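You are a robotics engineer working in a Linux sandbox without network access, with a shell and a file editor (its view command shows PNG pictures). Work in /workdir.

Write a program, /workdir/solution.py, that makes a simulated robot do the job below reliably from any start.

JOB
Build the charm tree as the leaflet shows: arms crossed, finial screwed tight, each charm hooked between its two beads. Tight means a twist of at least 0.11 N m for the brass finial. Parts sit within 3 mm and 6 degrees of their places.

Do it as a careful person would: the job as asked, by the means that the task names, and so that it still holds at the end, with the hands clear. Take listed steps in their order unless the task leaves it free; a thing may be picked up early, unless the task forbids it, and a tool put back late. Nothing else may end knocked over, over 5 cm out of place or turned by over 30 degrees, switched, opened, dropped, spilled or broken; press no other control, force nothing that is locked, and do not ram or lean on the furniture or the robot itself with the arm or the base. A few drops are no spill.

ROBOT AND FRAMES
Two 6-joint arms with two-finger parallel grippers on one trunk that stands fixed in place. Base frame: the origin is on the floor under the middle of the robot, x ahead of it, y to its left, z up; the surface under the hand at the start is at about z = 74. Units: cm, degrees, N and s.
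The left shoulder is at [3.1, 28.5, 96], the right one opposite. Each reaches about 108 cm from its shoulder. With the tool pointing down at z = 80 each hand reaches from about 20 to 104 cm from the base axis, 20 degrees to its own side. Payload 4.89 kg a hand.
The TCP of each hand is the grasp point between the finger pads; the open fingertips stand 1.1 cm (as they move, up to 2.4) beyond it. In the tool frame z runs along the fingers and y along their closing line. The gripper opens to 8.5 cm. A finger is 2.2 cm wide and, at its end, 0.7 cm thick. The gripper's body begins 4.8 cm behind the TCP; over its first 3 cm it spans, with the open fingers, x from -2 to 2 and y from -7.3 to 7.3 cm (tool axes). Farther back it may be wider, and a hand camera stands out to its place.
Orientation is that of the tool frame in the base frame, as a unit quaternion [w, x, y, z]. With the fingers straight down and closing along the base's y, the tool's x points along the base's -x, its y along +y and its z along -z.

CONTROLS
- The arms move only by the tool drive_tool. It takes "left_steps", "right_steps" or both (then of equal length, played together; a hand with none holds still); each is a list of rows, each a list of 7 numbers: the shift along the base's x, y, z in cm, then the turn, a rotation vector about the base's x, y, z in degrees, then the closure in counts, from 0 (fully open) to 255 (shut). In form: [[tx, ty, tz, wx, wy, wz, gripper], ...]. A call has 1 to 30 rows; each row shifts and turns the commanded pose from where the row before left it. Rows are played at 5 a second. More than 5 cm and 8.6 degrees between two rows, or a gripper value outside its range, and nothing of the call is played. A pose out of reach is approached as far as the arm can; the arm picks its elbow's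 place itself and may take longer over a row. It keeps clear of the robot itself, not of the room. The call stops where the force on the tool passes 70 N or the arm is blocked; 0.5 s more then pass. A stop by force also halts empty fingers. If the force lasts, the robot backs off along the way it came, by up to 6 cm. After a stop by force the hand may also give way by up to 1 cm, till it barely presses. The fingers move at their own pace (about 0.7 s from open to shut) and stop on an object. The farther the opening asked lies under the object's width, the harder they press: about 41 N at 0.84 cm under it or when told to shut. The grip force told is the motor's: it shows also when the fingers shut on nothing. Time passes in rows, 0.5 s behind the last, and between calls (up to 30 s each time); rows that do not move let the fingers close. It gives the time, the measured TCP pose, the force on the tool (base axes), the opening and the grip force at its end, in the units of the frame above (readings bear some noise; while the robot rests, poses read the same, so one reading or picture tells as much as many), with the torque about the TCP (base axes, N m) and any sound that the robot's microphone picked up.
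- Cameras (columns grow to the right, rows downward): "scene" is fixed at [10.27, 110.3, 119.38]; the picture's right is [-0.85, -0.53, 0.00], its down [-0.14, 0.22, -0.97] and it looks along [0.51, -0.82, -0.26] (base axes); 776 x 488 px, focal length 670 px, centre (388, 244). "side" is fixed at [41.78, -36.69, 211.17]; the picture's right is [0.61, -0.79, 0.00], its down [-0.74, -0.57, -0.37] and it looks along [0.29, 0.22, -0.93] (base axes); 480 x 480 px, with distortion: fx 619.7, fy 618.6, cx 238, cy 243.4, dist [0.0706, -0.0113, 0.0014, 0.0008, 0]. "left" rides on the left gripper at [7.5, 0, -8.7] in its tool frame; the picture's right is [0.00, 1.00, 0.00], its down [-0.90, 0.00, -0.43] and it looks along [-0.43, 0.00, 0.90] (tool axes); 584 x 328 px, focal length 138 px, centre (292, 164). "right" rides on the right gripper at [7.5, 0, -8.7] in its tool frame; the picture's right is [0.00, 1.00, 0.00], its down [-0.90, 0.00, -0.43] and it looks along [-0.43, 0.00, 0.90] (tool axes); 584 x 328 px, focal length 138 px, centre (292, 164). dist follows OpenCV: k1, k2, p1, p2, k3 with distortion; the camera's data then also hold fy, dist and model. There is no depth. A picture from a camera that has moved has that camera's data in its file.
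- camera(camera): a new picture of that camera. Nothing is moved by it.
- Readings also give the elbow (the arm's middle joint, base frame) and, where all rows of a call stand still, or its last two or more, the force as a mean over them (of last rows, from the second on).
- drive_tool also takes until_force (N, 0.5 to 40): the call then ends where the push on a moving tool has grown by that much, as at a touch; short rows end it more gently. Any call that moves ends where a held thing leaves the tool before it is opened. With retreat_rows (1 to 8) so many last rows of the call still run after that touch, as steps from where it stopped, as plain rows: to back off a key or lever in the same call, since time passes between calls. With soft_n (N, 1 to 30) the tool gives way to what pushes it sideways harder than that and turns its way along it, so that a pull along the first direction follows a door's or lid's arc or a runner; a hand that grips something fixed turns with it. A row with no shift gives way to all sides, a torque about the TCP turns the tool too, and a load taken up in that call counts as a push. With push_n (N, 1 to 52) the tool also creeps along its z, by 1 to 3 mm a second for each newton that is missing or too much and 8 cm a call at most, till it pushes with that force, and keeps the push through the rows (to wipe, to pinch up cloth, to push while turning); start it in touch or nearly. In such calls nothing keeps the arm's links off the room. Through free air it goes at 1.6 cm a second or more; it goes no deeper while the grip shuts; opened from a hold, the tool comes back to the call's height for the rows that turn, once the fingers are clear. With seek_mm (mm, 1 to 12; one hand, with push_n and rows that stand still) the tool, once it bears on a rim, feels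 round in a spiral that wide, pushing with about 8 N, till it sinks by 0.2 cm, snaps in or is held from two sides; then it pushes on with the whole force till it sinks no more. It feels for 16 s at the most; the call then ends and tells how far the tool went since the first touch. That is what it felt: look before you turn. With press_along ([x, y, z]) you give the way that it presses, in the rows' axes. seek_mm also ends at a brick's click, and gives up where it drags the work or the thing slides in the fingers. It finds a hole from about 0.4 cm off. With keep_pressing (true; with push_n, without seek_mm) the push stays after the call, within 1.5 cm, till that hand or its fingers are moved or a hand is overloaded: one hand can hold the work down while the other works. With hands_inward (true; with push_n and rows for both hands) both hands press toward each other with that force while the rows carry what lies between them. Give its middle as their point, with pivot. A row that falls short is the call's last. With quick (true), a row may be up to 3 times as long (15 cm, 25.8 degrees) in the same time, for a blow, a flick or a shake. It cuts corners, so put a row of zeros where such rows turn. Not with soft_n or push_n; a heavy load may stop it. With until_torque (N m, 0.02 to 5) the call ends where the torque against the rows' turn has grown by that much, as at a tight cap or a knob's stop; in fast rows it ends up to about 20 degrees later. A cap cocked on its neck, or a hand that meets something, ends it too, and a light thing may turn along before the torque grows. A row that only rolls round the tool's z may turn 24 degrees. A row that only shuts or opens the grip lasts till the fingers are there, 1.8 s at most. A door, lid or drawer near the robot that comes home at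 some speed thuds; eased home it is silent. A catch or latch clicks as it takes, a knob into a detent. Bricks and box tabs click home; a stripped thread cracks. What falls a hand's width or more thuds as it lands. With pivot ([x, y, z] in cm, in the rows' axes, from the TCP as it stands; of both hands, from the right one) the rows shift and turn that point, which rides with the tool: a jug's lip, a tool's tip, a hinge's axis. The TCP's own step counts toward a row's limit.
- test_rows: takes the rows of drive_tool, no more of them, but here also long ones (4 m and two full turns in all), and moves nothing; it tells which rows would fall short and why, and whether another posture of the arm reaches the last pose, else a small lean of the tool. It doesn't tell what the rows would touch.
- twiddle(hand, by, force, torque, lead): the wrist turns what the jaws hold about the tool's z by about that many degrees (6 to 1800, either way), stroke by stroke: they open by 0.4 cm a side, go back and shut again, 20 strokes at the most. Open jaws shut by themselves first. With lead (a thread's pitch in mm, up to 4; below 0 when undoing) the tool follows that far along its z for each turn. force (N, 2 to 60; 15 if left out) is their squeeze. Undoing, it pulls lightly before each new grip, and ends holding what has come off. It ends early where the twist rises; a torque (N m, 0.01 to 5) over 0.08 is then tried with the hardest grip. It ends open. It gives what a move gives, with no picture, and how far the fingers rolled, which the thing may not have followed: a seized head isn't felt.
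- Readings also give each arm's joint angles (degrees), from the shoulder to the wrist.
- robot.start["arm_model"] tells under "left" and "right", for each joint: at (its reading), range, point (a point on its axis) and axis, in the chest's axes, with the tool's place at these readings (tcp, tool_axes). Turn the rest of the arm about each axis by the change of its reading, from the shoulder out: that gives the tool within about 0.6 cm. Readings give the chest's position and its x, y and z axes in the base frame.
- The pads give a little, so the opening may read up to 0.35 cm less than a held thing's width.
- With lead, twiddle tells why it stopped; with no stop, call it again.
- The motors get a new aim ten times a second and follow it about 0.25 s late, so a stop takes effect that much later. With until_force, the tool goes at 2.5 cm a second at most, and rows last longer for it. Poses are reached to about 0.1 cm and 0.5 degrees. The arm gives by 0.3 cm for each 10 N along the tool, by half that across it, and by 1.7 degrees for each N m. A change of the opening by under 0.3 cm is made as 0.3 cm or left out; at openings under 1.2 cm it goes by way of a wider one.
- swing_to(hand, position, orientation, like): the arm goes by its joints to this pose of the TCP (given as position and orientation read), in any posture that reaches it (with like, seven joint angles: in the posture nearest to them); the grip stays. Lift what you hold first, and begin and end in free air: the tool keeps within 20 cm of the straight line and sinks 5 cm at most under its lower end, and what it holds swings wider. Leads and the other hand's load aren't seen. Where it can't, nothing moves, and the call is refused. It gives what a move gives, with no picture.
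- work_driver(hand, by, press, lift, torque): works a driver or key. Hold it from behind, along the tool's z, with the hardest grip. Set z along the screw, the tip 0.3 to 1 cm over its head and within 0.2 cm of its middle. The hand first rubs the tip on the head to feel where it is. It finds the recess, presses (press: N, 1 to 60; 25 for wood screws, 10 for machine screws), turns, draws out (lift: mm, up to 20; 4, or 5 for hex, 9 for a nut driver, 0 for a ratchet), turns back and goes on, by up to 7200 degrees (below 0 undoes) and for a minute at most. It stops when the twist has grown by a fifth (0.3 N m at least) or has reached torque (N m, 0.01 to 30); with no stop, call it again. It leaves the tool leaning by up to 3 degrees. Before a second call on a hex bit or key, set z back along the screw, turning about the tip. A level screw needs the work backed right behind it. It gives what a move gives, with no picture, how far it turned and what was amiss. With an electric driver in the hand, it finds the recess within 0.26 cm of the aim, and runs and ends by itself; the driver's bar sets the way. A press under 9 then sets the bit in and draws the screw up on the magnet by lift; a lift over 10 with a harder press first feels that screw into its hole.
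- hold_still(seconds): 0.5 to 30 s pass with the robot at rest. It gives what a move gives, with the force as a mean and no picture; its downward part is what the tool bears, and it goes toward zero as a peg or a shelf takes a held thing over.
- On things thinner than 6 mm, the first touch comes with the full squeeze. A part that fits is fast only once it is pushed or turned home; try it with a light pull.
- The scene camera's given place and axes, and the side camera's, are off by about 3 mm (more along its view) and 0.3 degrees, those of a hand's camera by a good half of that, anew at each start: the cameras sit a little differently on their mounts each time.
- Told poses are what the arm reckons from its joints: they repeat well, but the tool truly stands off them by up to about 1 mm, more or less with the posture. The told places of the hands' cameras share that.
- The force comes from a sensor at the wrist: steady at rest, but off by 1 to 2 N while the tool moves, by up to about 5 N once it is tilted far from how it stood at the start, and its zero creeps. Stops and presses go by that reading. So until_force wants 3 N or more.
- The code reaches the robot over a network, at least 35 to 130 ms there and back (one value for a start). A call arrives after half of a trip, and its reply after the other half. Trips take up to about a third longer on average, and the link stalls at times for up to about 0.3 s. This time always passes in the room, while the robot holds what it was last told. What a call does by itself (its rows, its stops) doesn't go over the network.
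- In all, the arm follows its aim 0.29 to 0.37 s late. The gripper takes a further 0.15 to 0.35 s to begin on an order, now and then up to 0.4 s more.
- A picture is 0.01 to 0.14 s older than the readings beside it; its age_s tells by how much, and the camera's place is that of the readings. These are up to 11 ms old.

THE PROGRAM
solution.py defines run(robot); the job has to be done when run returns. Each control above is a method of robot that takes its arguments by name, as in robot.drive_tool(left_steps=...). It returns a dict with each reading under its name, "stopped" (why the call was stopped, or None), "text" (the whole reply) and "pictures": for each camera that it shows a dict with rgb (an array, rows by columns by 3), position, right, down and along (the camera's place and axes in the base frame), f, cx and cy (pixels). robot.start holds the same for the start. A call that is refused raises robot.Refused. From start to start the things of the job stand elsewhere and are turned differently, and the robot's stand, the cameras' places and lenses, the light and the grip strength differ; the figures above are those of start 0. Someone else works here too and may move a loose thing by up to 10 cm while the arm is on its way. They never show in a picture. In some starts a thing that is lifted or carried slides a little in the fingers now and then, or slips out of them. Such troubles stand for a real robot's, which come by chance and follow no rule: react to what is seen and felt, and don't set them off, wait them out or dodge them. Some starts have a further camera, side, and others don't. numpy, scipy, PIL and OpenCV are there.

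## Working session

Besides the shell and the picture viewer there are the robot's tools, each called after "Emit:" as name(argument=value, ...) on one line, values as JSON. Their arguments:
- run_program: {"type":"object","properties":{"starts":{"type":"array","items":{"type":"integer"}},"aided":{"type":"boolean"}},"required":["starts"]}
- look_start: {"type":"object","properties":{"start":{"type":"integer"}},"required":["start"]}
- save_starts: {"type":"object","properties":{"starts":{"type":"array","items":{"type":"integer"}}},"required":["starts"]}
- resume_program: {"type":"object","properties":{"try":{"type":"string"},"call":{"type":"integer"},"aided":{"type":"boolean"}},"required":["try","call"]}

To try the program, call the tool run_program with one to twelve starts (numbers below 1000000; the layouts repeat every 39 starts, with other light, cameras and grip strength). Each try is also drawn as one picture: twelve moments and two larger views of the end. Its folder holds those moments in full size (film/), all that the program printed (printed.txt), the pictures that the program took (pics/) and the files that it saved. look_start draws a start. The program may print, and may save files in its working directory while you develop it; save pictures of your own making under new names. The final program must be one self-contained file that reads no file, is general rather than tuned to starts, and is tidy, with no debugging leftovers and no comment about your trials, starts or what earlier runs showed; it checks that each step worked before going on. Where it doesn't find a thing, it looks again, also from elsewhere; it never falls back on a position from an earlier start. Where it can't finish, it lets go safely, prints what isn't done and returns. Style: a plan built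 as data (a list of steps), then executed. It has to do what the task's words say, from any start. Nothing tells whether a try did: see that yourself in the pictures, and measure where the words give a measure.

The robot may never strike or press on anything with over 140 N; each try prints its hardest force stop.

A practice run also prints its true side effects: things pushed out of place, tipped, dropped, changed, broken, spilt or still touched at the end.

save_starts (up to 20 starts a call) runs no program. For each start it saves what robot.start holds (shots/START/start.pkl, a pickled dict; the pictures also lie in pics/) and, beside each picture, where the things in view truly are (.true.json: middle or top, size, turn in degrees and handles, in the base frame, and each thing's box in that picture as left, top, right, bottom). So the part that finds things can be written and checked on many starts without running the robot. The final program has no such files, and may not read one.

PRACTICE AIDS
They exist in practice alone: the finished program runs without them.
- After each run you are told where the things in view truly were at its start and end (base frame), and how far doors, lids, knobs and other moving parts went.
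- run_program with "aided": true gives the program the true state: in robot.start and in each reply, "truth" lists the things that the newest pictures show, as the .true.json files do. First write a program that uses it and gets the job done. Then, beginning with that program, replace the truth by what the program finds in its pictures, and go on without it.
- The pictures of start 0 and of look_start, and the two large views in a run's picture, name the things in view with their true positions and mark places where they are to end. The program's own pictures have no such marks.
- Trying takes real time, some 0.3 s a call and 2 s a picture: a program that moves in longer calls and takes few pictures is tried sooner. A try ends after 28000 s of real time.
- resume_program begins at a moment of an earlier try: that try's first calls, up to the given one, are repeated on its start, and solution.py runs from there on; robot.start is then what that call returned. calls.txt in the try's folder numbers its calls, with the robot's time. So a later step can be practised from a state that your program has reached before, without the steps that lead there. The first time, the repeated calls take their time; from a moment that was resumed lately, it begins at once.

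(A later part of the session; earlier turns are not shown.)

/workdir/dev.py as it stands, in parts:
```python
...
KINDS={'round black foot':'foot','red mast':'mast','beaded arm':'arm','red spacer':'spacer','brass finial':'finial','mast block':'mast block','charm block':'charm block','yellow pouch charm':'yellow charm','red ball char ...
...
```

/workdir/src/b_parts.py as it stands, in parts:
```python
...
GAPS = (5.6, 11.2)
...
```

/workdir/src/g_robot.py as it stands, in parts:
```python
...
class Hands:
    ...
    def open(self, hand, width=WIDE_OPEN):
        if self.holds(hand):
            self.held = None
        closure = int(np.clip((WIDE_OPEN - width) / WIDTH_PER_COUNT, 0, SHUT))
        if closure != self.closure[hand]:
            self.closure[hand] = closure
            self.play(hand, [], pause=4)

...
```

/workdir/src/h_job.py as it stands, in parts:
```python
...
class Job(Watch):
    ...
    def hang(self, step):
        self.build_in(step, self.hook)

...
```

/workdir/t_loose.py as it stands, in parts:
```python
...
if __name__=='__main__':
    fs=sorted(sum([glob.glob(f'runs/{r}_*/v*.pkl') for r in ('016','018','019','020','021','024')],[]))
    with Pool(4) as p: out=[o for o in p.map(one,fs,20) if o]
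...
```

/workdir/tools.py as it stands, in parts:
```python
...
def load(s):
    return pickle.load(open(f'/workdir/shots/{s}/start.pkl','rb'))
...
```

View /workdir/runs/026_start4023/film.png

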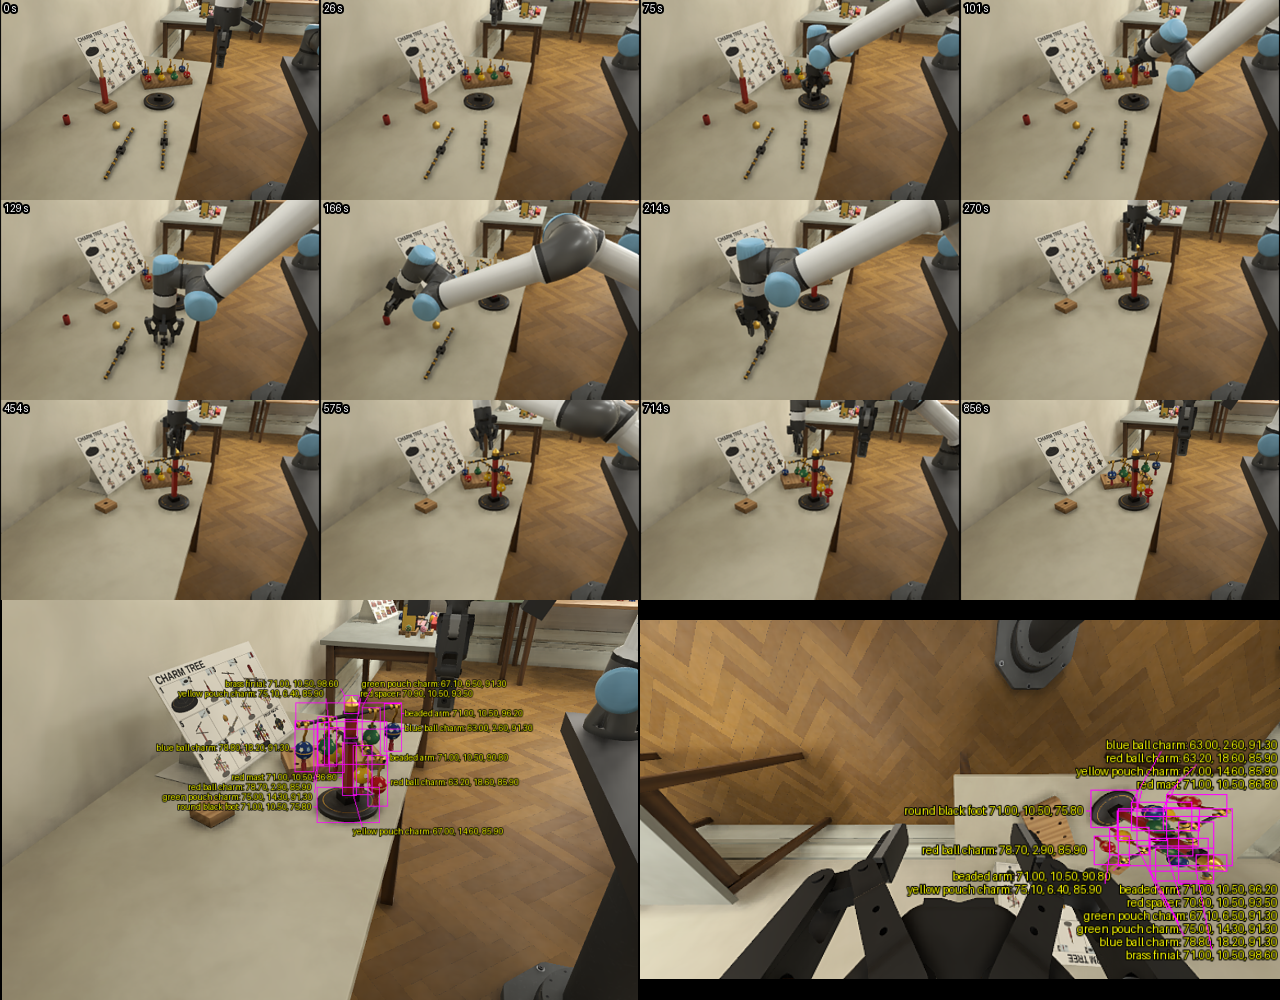

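```bash
cd /workdir && cat > t_tmp.py <<'EOF'
import sys,glob,pickle,numpy as np
for d,col in (('runs/019_start170','red ball'),('runs/021_start204','yellow')):
    print(d)
    for f in sorted(glob.glob(d+'/v*.pkl')):
        r=pickle.load(open(f,'rb')); T=r['truth'] or []
        arms=sorted([t for t in T if t['name']=='beaded arm'],key=lambda t:t['centre'][2])
        if not arms or arms[0]['centre'][2]<90: continue
        o=[]
        for t in T:
            if t['name'].startswith(col) and 85<t['centre'][2]<86.5:
                y=np.radians(arms[0]['yaw']); v=np.subtract(t['centre'],arms[0]['centre'])
                o.append('%.2f %.2f z%.1f t%d'%(v[0]*np.cos(y)+v[1]*np.sin(y),-v[0]*np.sin(y)+v[1]*np.cos(y),t['centre'][2],t.get('tilt',0)))
        if o: print(f[-8:],r.get('time'),sorted(o))
EOF
python3 t_tmp.py
```

```text
runs/019_start170
v065.pkl 770.0 ['-11.53 -0.13 z85.9 t2']
v066.pkl 783.7 ['-11.53 -0.13 z85.9 t2']
v067.pkl 788.3 ['-11.53 -0.13 z85.9 t2']
v068.pkl 790.8 ['-11.53 -0.13 z85.9 t2']
v069.pkl 793.1 ['-11.53 -0.13 z85.9 t2']
v070.pkl 799.1 ['-11.53 -0.13 z85.9 t2']
v071.pkl 812.8 ['-11.53 -0.13 z85.9 t2', '10.96 0.12 z85.9 t3']
v072.pkl 818.2 ['-11.53 -0.13 z85.9 t2', '10.96 0.12 z85.9 t3']
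v073.pkl 822.6 ['-11.53 -0.13 z85.9 t2', '10.96 0.12 z85.9 t3']
v074.pkl 825.1 ['-11.53 -0.13 z85.9 t2', '10.96 0.12 z85.9 t3']
v075.pkl 827.4 ['-11.53 -0.13 z85.9 t2', '10.96 0.12 z85.9 t3']
v076.pkl 837.7 ['-11.53 -0.13 z85.9 t2', '10.96 0.12 z85.9 t3']
v077.pkl 851.7 ['-11.53 -0.13 z85.9 t2', '10.96 0.12 z85.9 t3']
v078.pkl 859.4 ['-11.53 -0.13 z85.9 t2', '10.96 0.12 z85.9 t3']
v079.pkl 864.0 ['-11.53 -0.13 z85.9 t2', '10.96 0.12 z85.9 t3']
v080.pkl 866.4 ['-11.53 -0.13 z85.9 t2', '10.96 0.12 z85.9 t3']
v081.pkl 868.7 ['-11.53 -0.13 z85.9 t2', '10.96 0.12 z85.9 t3']
v082.pkl 875.8 ['-11.53 -0.13 z85.9 t2', '10.96 0.12 z85.9 t3']
v083.pkl 889.7 ['-11.53 -0.13 z85.9 t2', '10.96 0.12 z85.9 t3']
v084.pkl 898.8 ['-11.53 -0.13 z85.9 t2', '10.96 0.12 z85.9 t3']
v085.pkl 903.2 ['-11.53 -0.13 z85.9 t2', '10.96 0.12 z85.9 t3']
v086.pkl 905.5 ['-11.53 -0.13 z85.9 t2', '10.96 0.12 z85.9 t3']
v087.pkl 907.7 ['-11.53 -0.13 z85.9 t2', '10.96 0.12 z85.9 t3']
v088.pkl 915.9 ['-11.53 -0.13 z85.9 t2', '10.96 0.12 z85.9 t3']
v089.pkl 929.5 ['-11.53 -0.13 z85.9 t2', '10.96 0.12 z85.9 t3']
v090.pkl 936.8 ['-11.53 -0.13 z85.9 t2', '10.96 0.12 z85.9 t3']
v091.pkl 941.2 ['-11.53 -0.13 z85.9 t2', '10.96 0.12 z85.9 t3']
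v092.pkl 943.6 ['-11.53 -0.13 z85.9 t2', '10.96 0.12 z85.9 t3']
v093.pkl 945.9 ['-11.53 -0.13 z85.9 t2', '10.96 0.12 z85.9 t3']
v094.pkl 951.3 ['-11.53 -0.13 z85.9 t2', '10.96 0.12 z85.9 t3']
v095.pkl 965.0 ['-11.53 -0.13 z85.9 t2', '10.96 0.12 z85.9 t3']
v096.pkl 972.3 ['-11.53 -0.13 z85.9 t2', '10.96 0.12 z85.9 t3']
v097.pkl 974.7 ['-11.53 -0.13 z85.9 t2', '10.96 0.12 z85.9 t3']
v098.pkl 983.9 ['-11.53 -0.13 z85.9 t2', '10.96 0.12 z85.9 t3']
v099.pkl 986.4 ['-11.53 -0.13 z85.9 t2', '10.96 0.12 z85.9 t3']
v100.pkl 988.9 ['-11.53 -0.13 z85.9 t2', '10.96 0.12 z85.9 t3']
v101.pkl 991.3 ['-11.53 -0.13 z85.9 t2', '10.96 0.12 z85.9 t3']
runs/021_start204
v051.pkl 524.3 ['-5.40 -0.01 z85.9 t0']
v052.pkl 535.4 ['-5.40 -0.01 z85.9 t0']
v053.pkl 539.8 ['-5.40 -0.01 z85.9 t0']
v054.pkl 542.3 ['-5.40 -0.01 z85.9 t0']
v055.pkl 544.6 ['-5.40 -0.01 z85.9 t0']
v056.pkl 550.4 ['-5.40 -0.01 z85.9 t0']
v057.pkl 564.2 ['-5.40 -0.01 z85.9 t0', '5.90 -0.10 z85.9 t2']
v058.pkl 577.5 ['-5.40 -0.01 z85.9 t0', '5.90 -0.10 z85.9 t2']
v059.pkl 582.1 ['-5.40 -0.01 z85.9 t0', '5.90 -0.10 z85.9 t2']
v060.pkl 584.4 ['-5.40 -0.01 z85.9 t0', '5.90 -0.10 z85.9 t2']
v061.pkl 586.7 ['-5.40 -0.01 z85.9 t0', '5.90 -0.10 z85.9 t2']
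v062.pkl 593.1 ['-5.40 -0.01 z85.9 t0', '5.90 -0.10 z85.9 t2']
v063.pkl 606.7 ['-5.40 -0.01 z85.9 t0', '5.90 -0.20 z85.9 t2']
v064.pkl 617.7 ['-5.40 -0.01 z85.9 t0', '5.90 -0.20 z85.9 t2']
v065.pkl 622.3 ['-5.40 -0.01 z85.9 t0', '5.90 -0.20 z85.9 t2']
v066.pkl 624.5 ['-5.40 -0.01 z85.9 t0', '5.90 -0.20 z85.9 t2']
v067.pkl 626.8 ['-5.40 -0.01 z85.9 t0', '5.90 -0.20 z85.9 t2']
v068.pkl 632.5 ['-5.40 -0.01 z85.9 t0', '5.90 -0.20 z85.9 t2']
v069.pkl 646.5 ['-5.40 -0.01 z85.9 t0', '5.90 -0.20 z85.9 t2']
v070.pkl 660.7 ['-5.40 -0.01 z85.9 t0', '5.90 -0.20 z85.9 t2']
v071.pkl 665.3 ['-5.40 -0.01 z85.9 t0', '5.90 -0.20 z85.9 t2']
v072.pkl 667.8 ['-5.40 -0.01 z85.9 t0', '5.90 -0.20 z85.9 t2']
v073.pkl 670.1 ['-5.40 -0.01 z85.9 t0', '5.90 -0.20 z85.9 t2']
v074.pkl 678.0 ['-5.40 -0.01 z85.9 t0', '5.90 -0.20 z85.9 t2']
v075.pkl 692.3 ['-5.40 -0.01 z85.9 t0', '5.90 -0.20 z85.9 t2']
v076.pkl 704.0 ['-5.40 -0.01 z85.9 t0', '5.90 -0.20 z85.9 t2']
v077.pkl 708.6 ['-5.40 -0.01 z85.9 t0', '5.90 -0.20 z85.9 t2']
v078.pkl 711.1 ['-5.40 -0.01 z85.9 t0', '5.90 -0.20 z85.9 t2']
v079.pkl 713.4 ['-5.40 -0.01 z85.9 t0', '5.90 -0.20 z85.9 t2']
v080.pkl 721.2 ['-5.40 -0.01 z85.9 t0', '5.90 -0.20 z85.9 t2']
v081.pkl 735.3 ['-5.40 -0.01 z85.9 t0', '5.90 -0.20 z85.9 t2']
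v082.pkl 749.4 ['-5.40 -0.01 z85.9 t0', '5.90 -0.20 z85.9 t2']
v083.pkl 753.8 ['-5.40 -0.01 z85.9 t0', '5.90 -0.20 z85.9 t2']
v084.pkl 756.3 ['-5.40 -0.01 z85.9 t0', '5.90 -0.20 z85.9 t2']
v085.pkl 758.5 ['-5.40 -0.01 z85.9 t0', '5.90 -0.20 z85.9 t2']
v086.pkl 766.1 ['-5.40 -0.01 z85.9 t0', '5.90 -0.20 z85.9 t2']
v087.pkl 780.0 ['-5.40 -0.01 z85.9 t0', '5.90 -0.20 z85.9 t2']
v088.pkl 793.0 ['-5.40 -0.01 z85.9 t0', '5.90 -0.20 z85.9 t2']
v089.pkl 797.5 ['-5.40 -0.01 z85.9 t0', '5.90 -0.20 z85.9 t2']
v090.pkl 800.0 ['-5.40 -0.01 z85.9 t0', '5.90 -0.20 z85.9 t2']
v091.pkl 802.3 ['-5.40 -0.01 z85.9 t0', '5.90 -0.20 z85.9 t2']
v092.pkl 812.1 ['-5.40 -0.01 z85.9 t0', '5.90 -0.20 z85.9 t2']
v093.pkl 834.0 ['-5.40 0.09 z85.9 t0', '5.90 -0.20 z85.9 t2']
v094.pkl 836.5 ['-5.40 0.09 z85.9 t0', '5.90 -0.20 z85.9 t2']
v095.pkl 845.7 ['-5.40 0.09 z85.9 t0', '5.90 -0.20 z85.9 t2']
v096.pkl 848.1 ['-5.40 0.09 z85.9 t0', '5.90 -0.20 z85.9 t2']
v097.pkl 850.8 ['-5.40 0.09 z85.9 t0', '5.90 -0.20 z85.9 t2']
v098.pkl 853.3 ['-5.40 0.09 z85.9 t0', '5.90 -0.20 z85.9 t2']
v099.pkl 859.3 ['-5.40 0.09 z85.9 t0', '5.90 -0.20 z85.9 t2']
v100.pkl 862.2 ['-5.40 0.09 z85.9 t0', '5.90 -0.20 z85.9 t2']
v101.pkl 865.9 ['-5.40 0.09 z85.9 t0', '5.90 -0.20 z85.9 t2']
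v102.pkl 872.9 ['-5.40 0.09 z85.9 t0', '5.90 -0.20 z85.9 t2']
v103.pkl 876.2 ['-5.40 0.09 z85.9 t0', '5.90 -0.20 z85.9 t2']
v104.pkl 879.5 ['-5.40 0.09 z85.9 t0', '5.90 -0.20 z85.9 t2']
v105.pkl 887.5 ['-5.40 0.09 z85.9 t0', '5.90 -0.20 z85.9 t2']
v106.pkl 895.8 ['-5.40 0.09 z85.9 t0', '5.90 -0.20 z85.9 t2']
v107.pkl 908.6 ['-5.40 0.09 z85.9 t0', '5.90 -0.20 z85.9 t2']
v108.pkl 916.9 ['-5.40 0.09 z85.9 t0', '5.90 -0.20 z85.9 t2']
v109.pkl 921.2 ['-5.40 0.09 z85.9 t0', '5.90 -0.20 z85.9 t2']
v110.pkl 931.6 ['-5.40 0.09 z85.9 t0', '5.90 -0.20 z85.9 t2']
v111.pkl 947.3 ['-5.40 0.09 z85.9 t0', '5.90 -0.20 z85.9 t2']
v112.pkl 951.9 ['-5.40 0.09 z85.9 t0', '5.90 -0.20 z85.9 t2']
v113.pkl 954.4 ['-5.40 0.09 z85.9 t0', '5.90 -0.20 z85.9 t2']
v114.pkl 956.7 ['-5.40 0.09 z85.9 t0', '5.90 -0.20 z85.9 t2']
v115.pkl 973.1 ['-5.40 0.09 z85.9 t0', '5.90 -0.20 z85.9 t2']
v116.pkl 982.4 ['-5.40 0.09 z85.9 t0', '5.90 -0.20 z85.9 t2']
v117.pkl 989.7 ['-5.40 0.09 z85.9 t0', '5.90 -0.20 z85.9 t2']
v118.pkl 994.1 ['-5.40 0.09 z85.9 t0', '5.90 -0.20 z85.9 t2']
v119.pkl 996.5 ['-5.40 0.09 z85.9 t0', '5.90 -0.20 z85.9 t2']
v120.pkl 998.9 ['-5.40 0.09 z85.9 t0', '5.90 -0.20 z85.9 t2']
v121.pkl 1003.0 ['-5.40 0.09 z85.9 t0', '5.90 -0.20 z85.9 t2']
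v122.pkl 1016.9 ['-5.40 0.09 z85.9 t0', '5.90 -0.20 z85.9 t2']
v123.pkl 1023.5 ['-5.40 0.09 z85.9 t0', '5.90 -0.20 z85.9 t2']
v124.pkl 1026.0 ['-5.40 0.09 z85.9 t0', '5.90 -0.20 z85.9 t2']
v125.pkl 1035.2 ['-5.40 0.09 z85.9 t0', '5.90 -0.20 z85.9 t2']
v126.pkl 1037.6 ['-5.40 0.09 z85.9 t0', '5.90 -0.20 z85.9 t2']
v127.pkl 1040.0 ['-5.40 0.09 z85.9 t0', '5.90 -0.20 z85.9 t2']
v128.pkl 1042.5 ['-5.40 0.09 z85.9 t0', '5.90 -0.20 z85.9 t2']
```

```bash
cd /workdir && cat src/z_rec.py; cat > t_hang.py <<'EOF'
# where do hung charms truly end, along the arm toward the hand's camera and across toward the hook's lip?
import sys,glob,pickle,numpy as np
from dev import *
rows=[]
for d in sorted(sum([glob.glob(f'runs/{r}_*') for r in sys.argv[1:]],[])):
    R=[pickle.load(open(f,'rb')) for f in sorted(glob.glob(d+'/v*.pkl'))]
    for k,(r,n) in enumerate(zip(R,R[1:])):
        if not r['held'] or n['held'] or 'charm' not in r['things'][r['held'][1]][0]: continue
        kind,P,seat=n['things'][r['held'][1]]
        if seat is None: continue
        T=n['truth'] or []
        c=[t for t in T if KINDS.get(t['name'])==kind and norm(np.subtract(t['centre'][:2],P[:2,3]))<1.5]
        arms=[t for t in T if t['name']=='beaded arm' and abs(t['centre'][2]-P[2,3])<1.5]
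        if not c or not arms: continue
        c,a=c[0],arms[0]; y=np.radians(a['yaw']); u=np.array([np.cos(y),np.sin(y),0]); v=np.subtract(c['centre'],a['centre'])
        tool=n['tool']; u*=np.sign(u@tool[:3,0]); w=np.array([-u[1],u[0],0]); w*=np.sign(w@P[:3,0])
        al=v@u; g=min(GAPS,key=lambda g:abs(abs(al)-g))*np.sign(al)
        believed=(P[:3,3]-a['centre'])@u-g
        tilt=np.degrees(np.arcsin(tool[2,0]))
        rows.append((al-g,v@w,c.get('tilt',0),believed,tilt,np.sign(al),r['hand']=='left',int(d.split('start')[1])))
A=np.array(rows); pickle.dump(A,open('v/hang.pkl','wb'))
print(len(A),'along %.3f +- %.3f  across %.3f +- %.3f believed %.3f +- %.3f'%(A[:,0].mean(),A[:,0].std(),A[:,1].mean(),A[:,1].std(),A[:,3].mean(),A[:,3].std()))
print('corr',np.corrcoef(A[:,0],A[:,3])[0,1]); print('hist',np.histogram(A[:,0],np.arange(-.45,.5,.1))[0],np.histogram(A[:,1],np.arange(-.45,.5,.1))[0])
for name,col in (('tilt',np.round(A[:,4]/10)),('camera outward',A[:,5]),('left',A[:,6])):
    for v in np.unique(col): m=col==v; print(name,v,m.sum(),'%.3f +- %.3f   %.3f +- %.3f'%(A[m,0].mean(),A[m,0].std(),A[m,1].mean(),A[m,1].std()))
D=np.hypot(A[:,0],A[:,1]-A[:,1].mean()); print('over .3:',(D>.3).mean(),(np.hypot(A[:,0],A[:,1])>.3).mean())
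EOF
python3 t_hang.py 018 019 020 021
```

```text
import pickle as _pk, sys as _sys, time as _time, traceback as _tb
_n=[0]; _log=open('log.txt','w'); _calls=[0]; _t0=_time.time()
_KINDS={'round black foot':'foot','red mast':'mast','beaded arm':'arm','red spacer':'spacer','brass finial':'finial','mast block':'mast block','charm block':'charm block','yellow pouch charm':'yellow charm','red ball charm':'red charm','green pouch charm':'green charm','blue ball charm':'blue charm'}
_MID={'foot':1.8,'mast':11.15,'arm':.7,'spacer':2,'finial':1.7,'mast block':1.3,'charm block':1.5}
def _L(self,*a):
    print('%6.1f c%03d'%(self.readings['time'],_calls[0]),*a,file=_log,flush=True)
def _r(a,n=2): return '('+' '.join(('%.'+str(n)+'f')%x for x in a)+')'
def _err(self,thing):
    ts=[t for t in (getattr(self,'truth',None) or []) if _KINDS.get(t['name'])==thing.kind]
    if not ts: return thing.kind+' no truth'
    mid=place(thing.pose,(0,0,_MID.get(thing.kind,-4.52)))
    t=min(ts,key=lambda t:norm(mid-t['centre']))
    sym={'foot':90,'mast':90,'arm':180}.get(thing.kind,360)
    return '%s err %s yaw %.1f lean %.1f/%s'%(thing.kind,_r(mid-t['centre']),0 if thing.kind in('spacer','finial') else (heading(thing.pose)-t['yaw']+sym/2)%sym-sym/2,lean(thing.pose),t.get('tilt',0))
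def _look(self, hand):
    r=self.robot.camera(camera=hand); picture=r['pictures'][hand]
    f=_sys._getframe(1); tag=f.f_code.co_name+'-'+f.f_back.f_code.co_name
    _n[0]+=1
    st=[(t.kind,t.pose,t.seat) for t in self.bench.things]
    held=None if not self.held else (self.held.hand,self.bench.things.index(self.held.thing),self.held.grip.pose,self.held.grip.width,self.held.seen)
    _pk.dump(dict(picture=picture,tool=self.tool(hand),width=self.width(hand),hand=hand,truth=r.get('truth'),tag=tag,things=st,held=held,edge=self.bench.edge,lenses=self.lenses,time=self.readings['time'],
        site=self.site,results={k:self.bench.things.index(t) for k,t in self.results.items() if t in self.bench.things}),open(f'v{_n[0]:03d}.pkl','wb'))
    self.truth=r.get('truth')
    _L(self,'look v%03d'%_n[0],hand,tag,_r(self.tool(hand)[:3,3],1),'tilt %.0f'%(180-lean(self.tool(hand))))
    view = View(picture, self.tool(hand), self.width(hand))
    return view.correct(*self.lenses[hand]) if hand in self.lenses else view
Hands.look=_look
def _wrap(cls,name,after=None,before=None):
    old=getattr(cls,name)
    def new(self,*a,**k):
        b=before(self,*a,**k) if before else None
        try: r=old(self,*a,**k)
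        except Setback as e:
            _L(self,'SETBACK in',name,e); raise
        if after: after(self,b,r,*a,**k)
        return r
    setattr(cls,name,new)
def _note(self,b,r,reply):
    h=self.held.hand if self.held else None
    if r or 'sound' in reply.get('text','').lower() or 'heard' in reply.get('text','').lower():
        _L(self,'  stop:',(r or '').replace('the force on the tool changed by as much as was asked','FORCE').split('; the commanded')[0][:170],'|',[(k,v) for k,v in reply.items() if 'sound' in k or 'heard' in k], (_r(self.readings[h+'_wrist_force'],1),_r(self.held.thing.pose[:3,3]),self.width(h)) if h else '')
_wrap(Hands,'note',_note)
_wrap(Job,'locate',lambda self,b,r,group,view,spread,**k:_L(self,'  locate',len(group),'moved',_r(group[0].pose[:3,3]-b[:3,3]),_err(self,group[0]),'match %.2f'%(match(group[:1],[view],self.bench.things) or -1)),lambda self,group,*a,**k:group[0].pose)
_wrap(Job,'gauge_grip',lambda self,b,r,view,*a:_L(self,'  gauge',_r(self.held.thing.middle()-b[0]),'turn %.1f'%step_between(inv(b[2]),inv(self.held.grip.pose))[4],'before',b[1],'after',_err(self,self.held.thing)),lambda self,view,*a:(self.held.thing.middle(),_err(self,self.held.thing),self.held.grip.pose))
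for _nm in('sink','hook'): _wrap(Job,_nm,lambda self,b,r,goal,way:_L(self,'  fitted',r,_r(self.held.thing.pose[:3,3]-goal[:3,3]),'F',_r(self.readings[self.held.hand+'_wrist_force'],1)))
_wrap(Job,'take',lambda self,b,r,*a:_L(self,'  took',self.held.thing.kind,self.held.hand,self.width(self.held.hand),'F',_r(self.readings[self.held.hand+'_wrist_force'],1)))
_wrap(Job,'survey',lambda self,b,r:_L(self,'survey',len(self.bench.things),'things; tree',len(self.bench.tree()),self.bench.missing(),[t.kind for t in self.bench.things if lean(t.pose)>20]))
_wrap(Job,'study',lambda self,b,r,thing,things:_L(self,'  study',r,'seat' if thing.seat is not None else 'loose',_r(b,1),_r(thing.middle(),1),_err(self,thing),'match %.2f'%_last[0]),lambda self,thing,things:thing.middle())
_last=[0]; _fawu=find_any_way_up
def find_any_way_up(*a):
    _last[0]=_fawu(*a); return _last[0]
_wrap(Hands,'travel_to'); _wrap(Hands,'guarded'); _wrap(Job,'feel_grip'); _wrap(Job,'unload'); _wrap(Job,'aim')
_wrap(Job,'set_down',lambda self,b,r,goals:_L(self,'  set down'))
_wrap(Job,'choose',lambda self,b,r,things,*a,**k:_L(self,'  choose',[t.kind for t in things],k,None if r is None else '%s cost %.1f lean %.0f tilt %.0f'%(r.hand,r.cost,lean(r.thing.pose),180-lean(r.grip.pose)),'%.1fs'%(_time.time()-b)),lambda self,*a,**k:_time.time())
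_wrap(Job,'seen_in_hand',lambda self,b,r,view,guess,*a:_L(self,'  seen',_r(step_between(shift(z=-1.4)@guess,shift(z=-1.4)@r[1])),'match %.2f'%r[0],_err(self,self.held.thing)))
def _step(step):
    def act(self,s):
        _L(self,'== STEP',s.name,'real %.0f'%(_time.time()-_t0))
        try: step.action(self,s)
        except Setback as e:
            _L(self,'!! FAILED',s.name,e); raise
    return step._replace(action=act)
PLAN=[_step(s) for s in PLAN]
class _Robot:
    def __init__(s,r): s.r=r
    def __getattr__(s,k):
        v=getattr(s.r,k)
        if k in('drive_tool','twiddle','camera','hold_still','swing_to','test_rows'):
            def f(*a,**kw):
                _calls[0]+=1; r=v(*a,**kw)
                if k=='twiddle': print('   twiddle',kw,r['time'],r['stopped'],r[kw['hand']+'_position'],r['text'][-150:].replace('\n',' '),file=_log,flush=True)
                return r
            return f
        return v
_run=run
def run(robot):
    _run(_Robot(robot)); print('real %.0f'%(_time.time()-_t0),file=_log,flush=True)
304 along 0.032 +- 0.094  across 0.054 +- 0.140 believed -0.005 +- 0.072
corr 0.4205910117401466
hist [  0   0   9  48 113 108  23   3   0] [ 0  6 25 46 50 99 66 12  0]
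tilt -3.0 2 0.178 +- 0.121   -0.122 +- 0.019
tilt -2.0 5 0.182 +- 0.041   0.022 +- 0.164
tilt -1.0 66 0.045 +- 0.089   0.022 +- 0.155
tilt -0.0 175 0.040 +- 0.085   0.074 +- 0.128
tilt 1.0 49 -0.034 +- 0.092   0.047 +- 0.137
tilt 2.0 6 0.024 +- 0.097   -0.030 +- 0.180
tilt 3.0 1 0.053 +- 0.000   0.102 +- 0.000
camera outward -1.0 159 0.021 +- 0.090   0.095 +- 0.115
camera outward 1.0 145 0.043 +- 0.097   0.009 +- 0.150
left 0.0 255 0.034 +- 0.084   0.060 +- 0.140
left 1.0 49 0.021 +- 0.133   0.024 +- 0.131
over .3: 0.046052631578947366 0.03289473684210526
```

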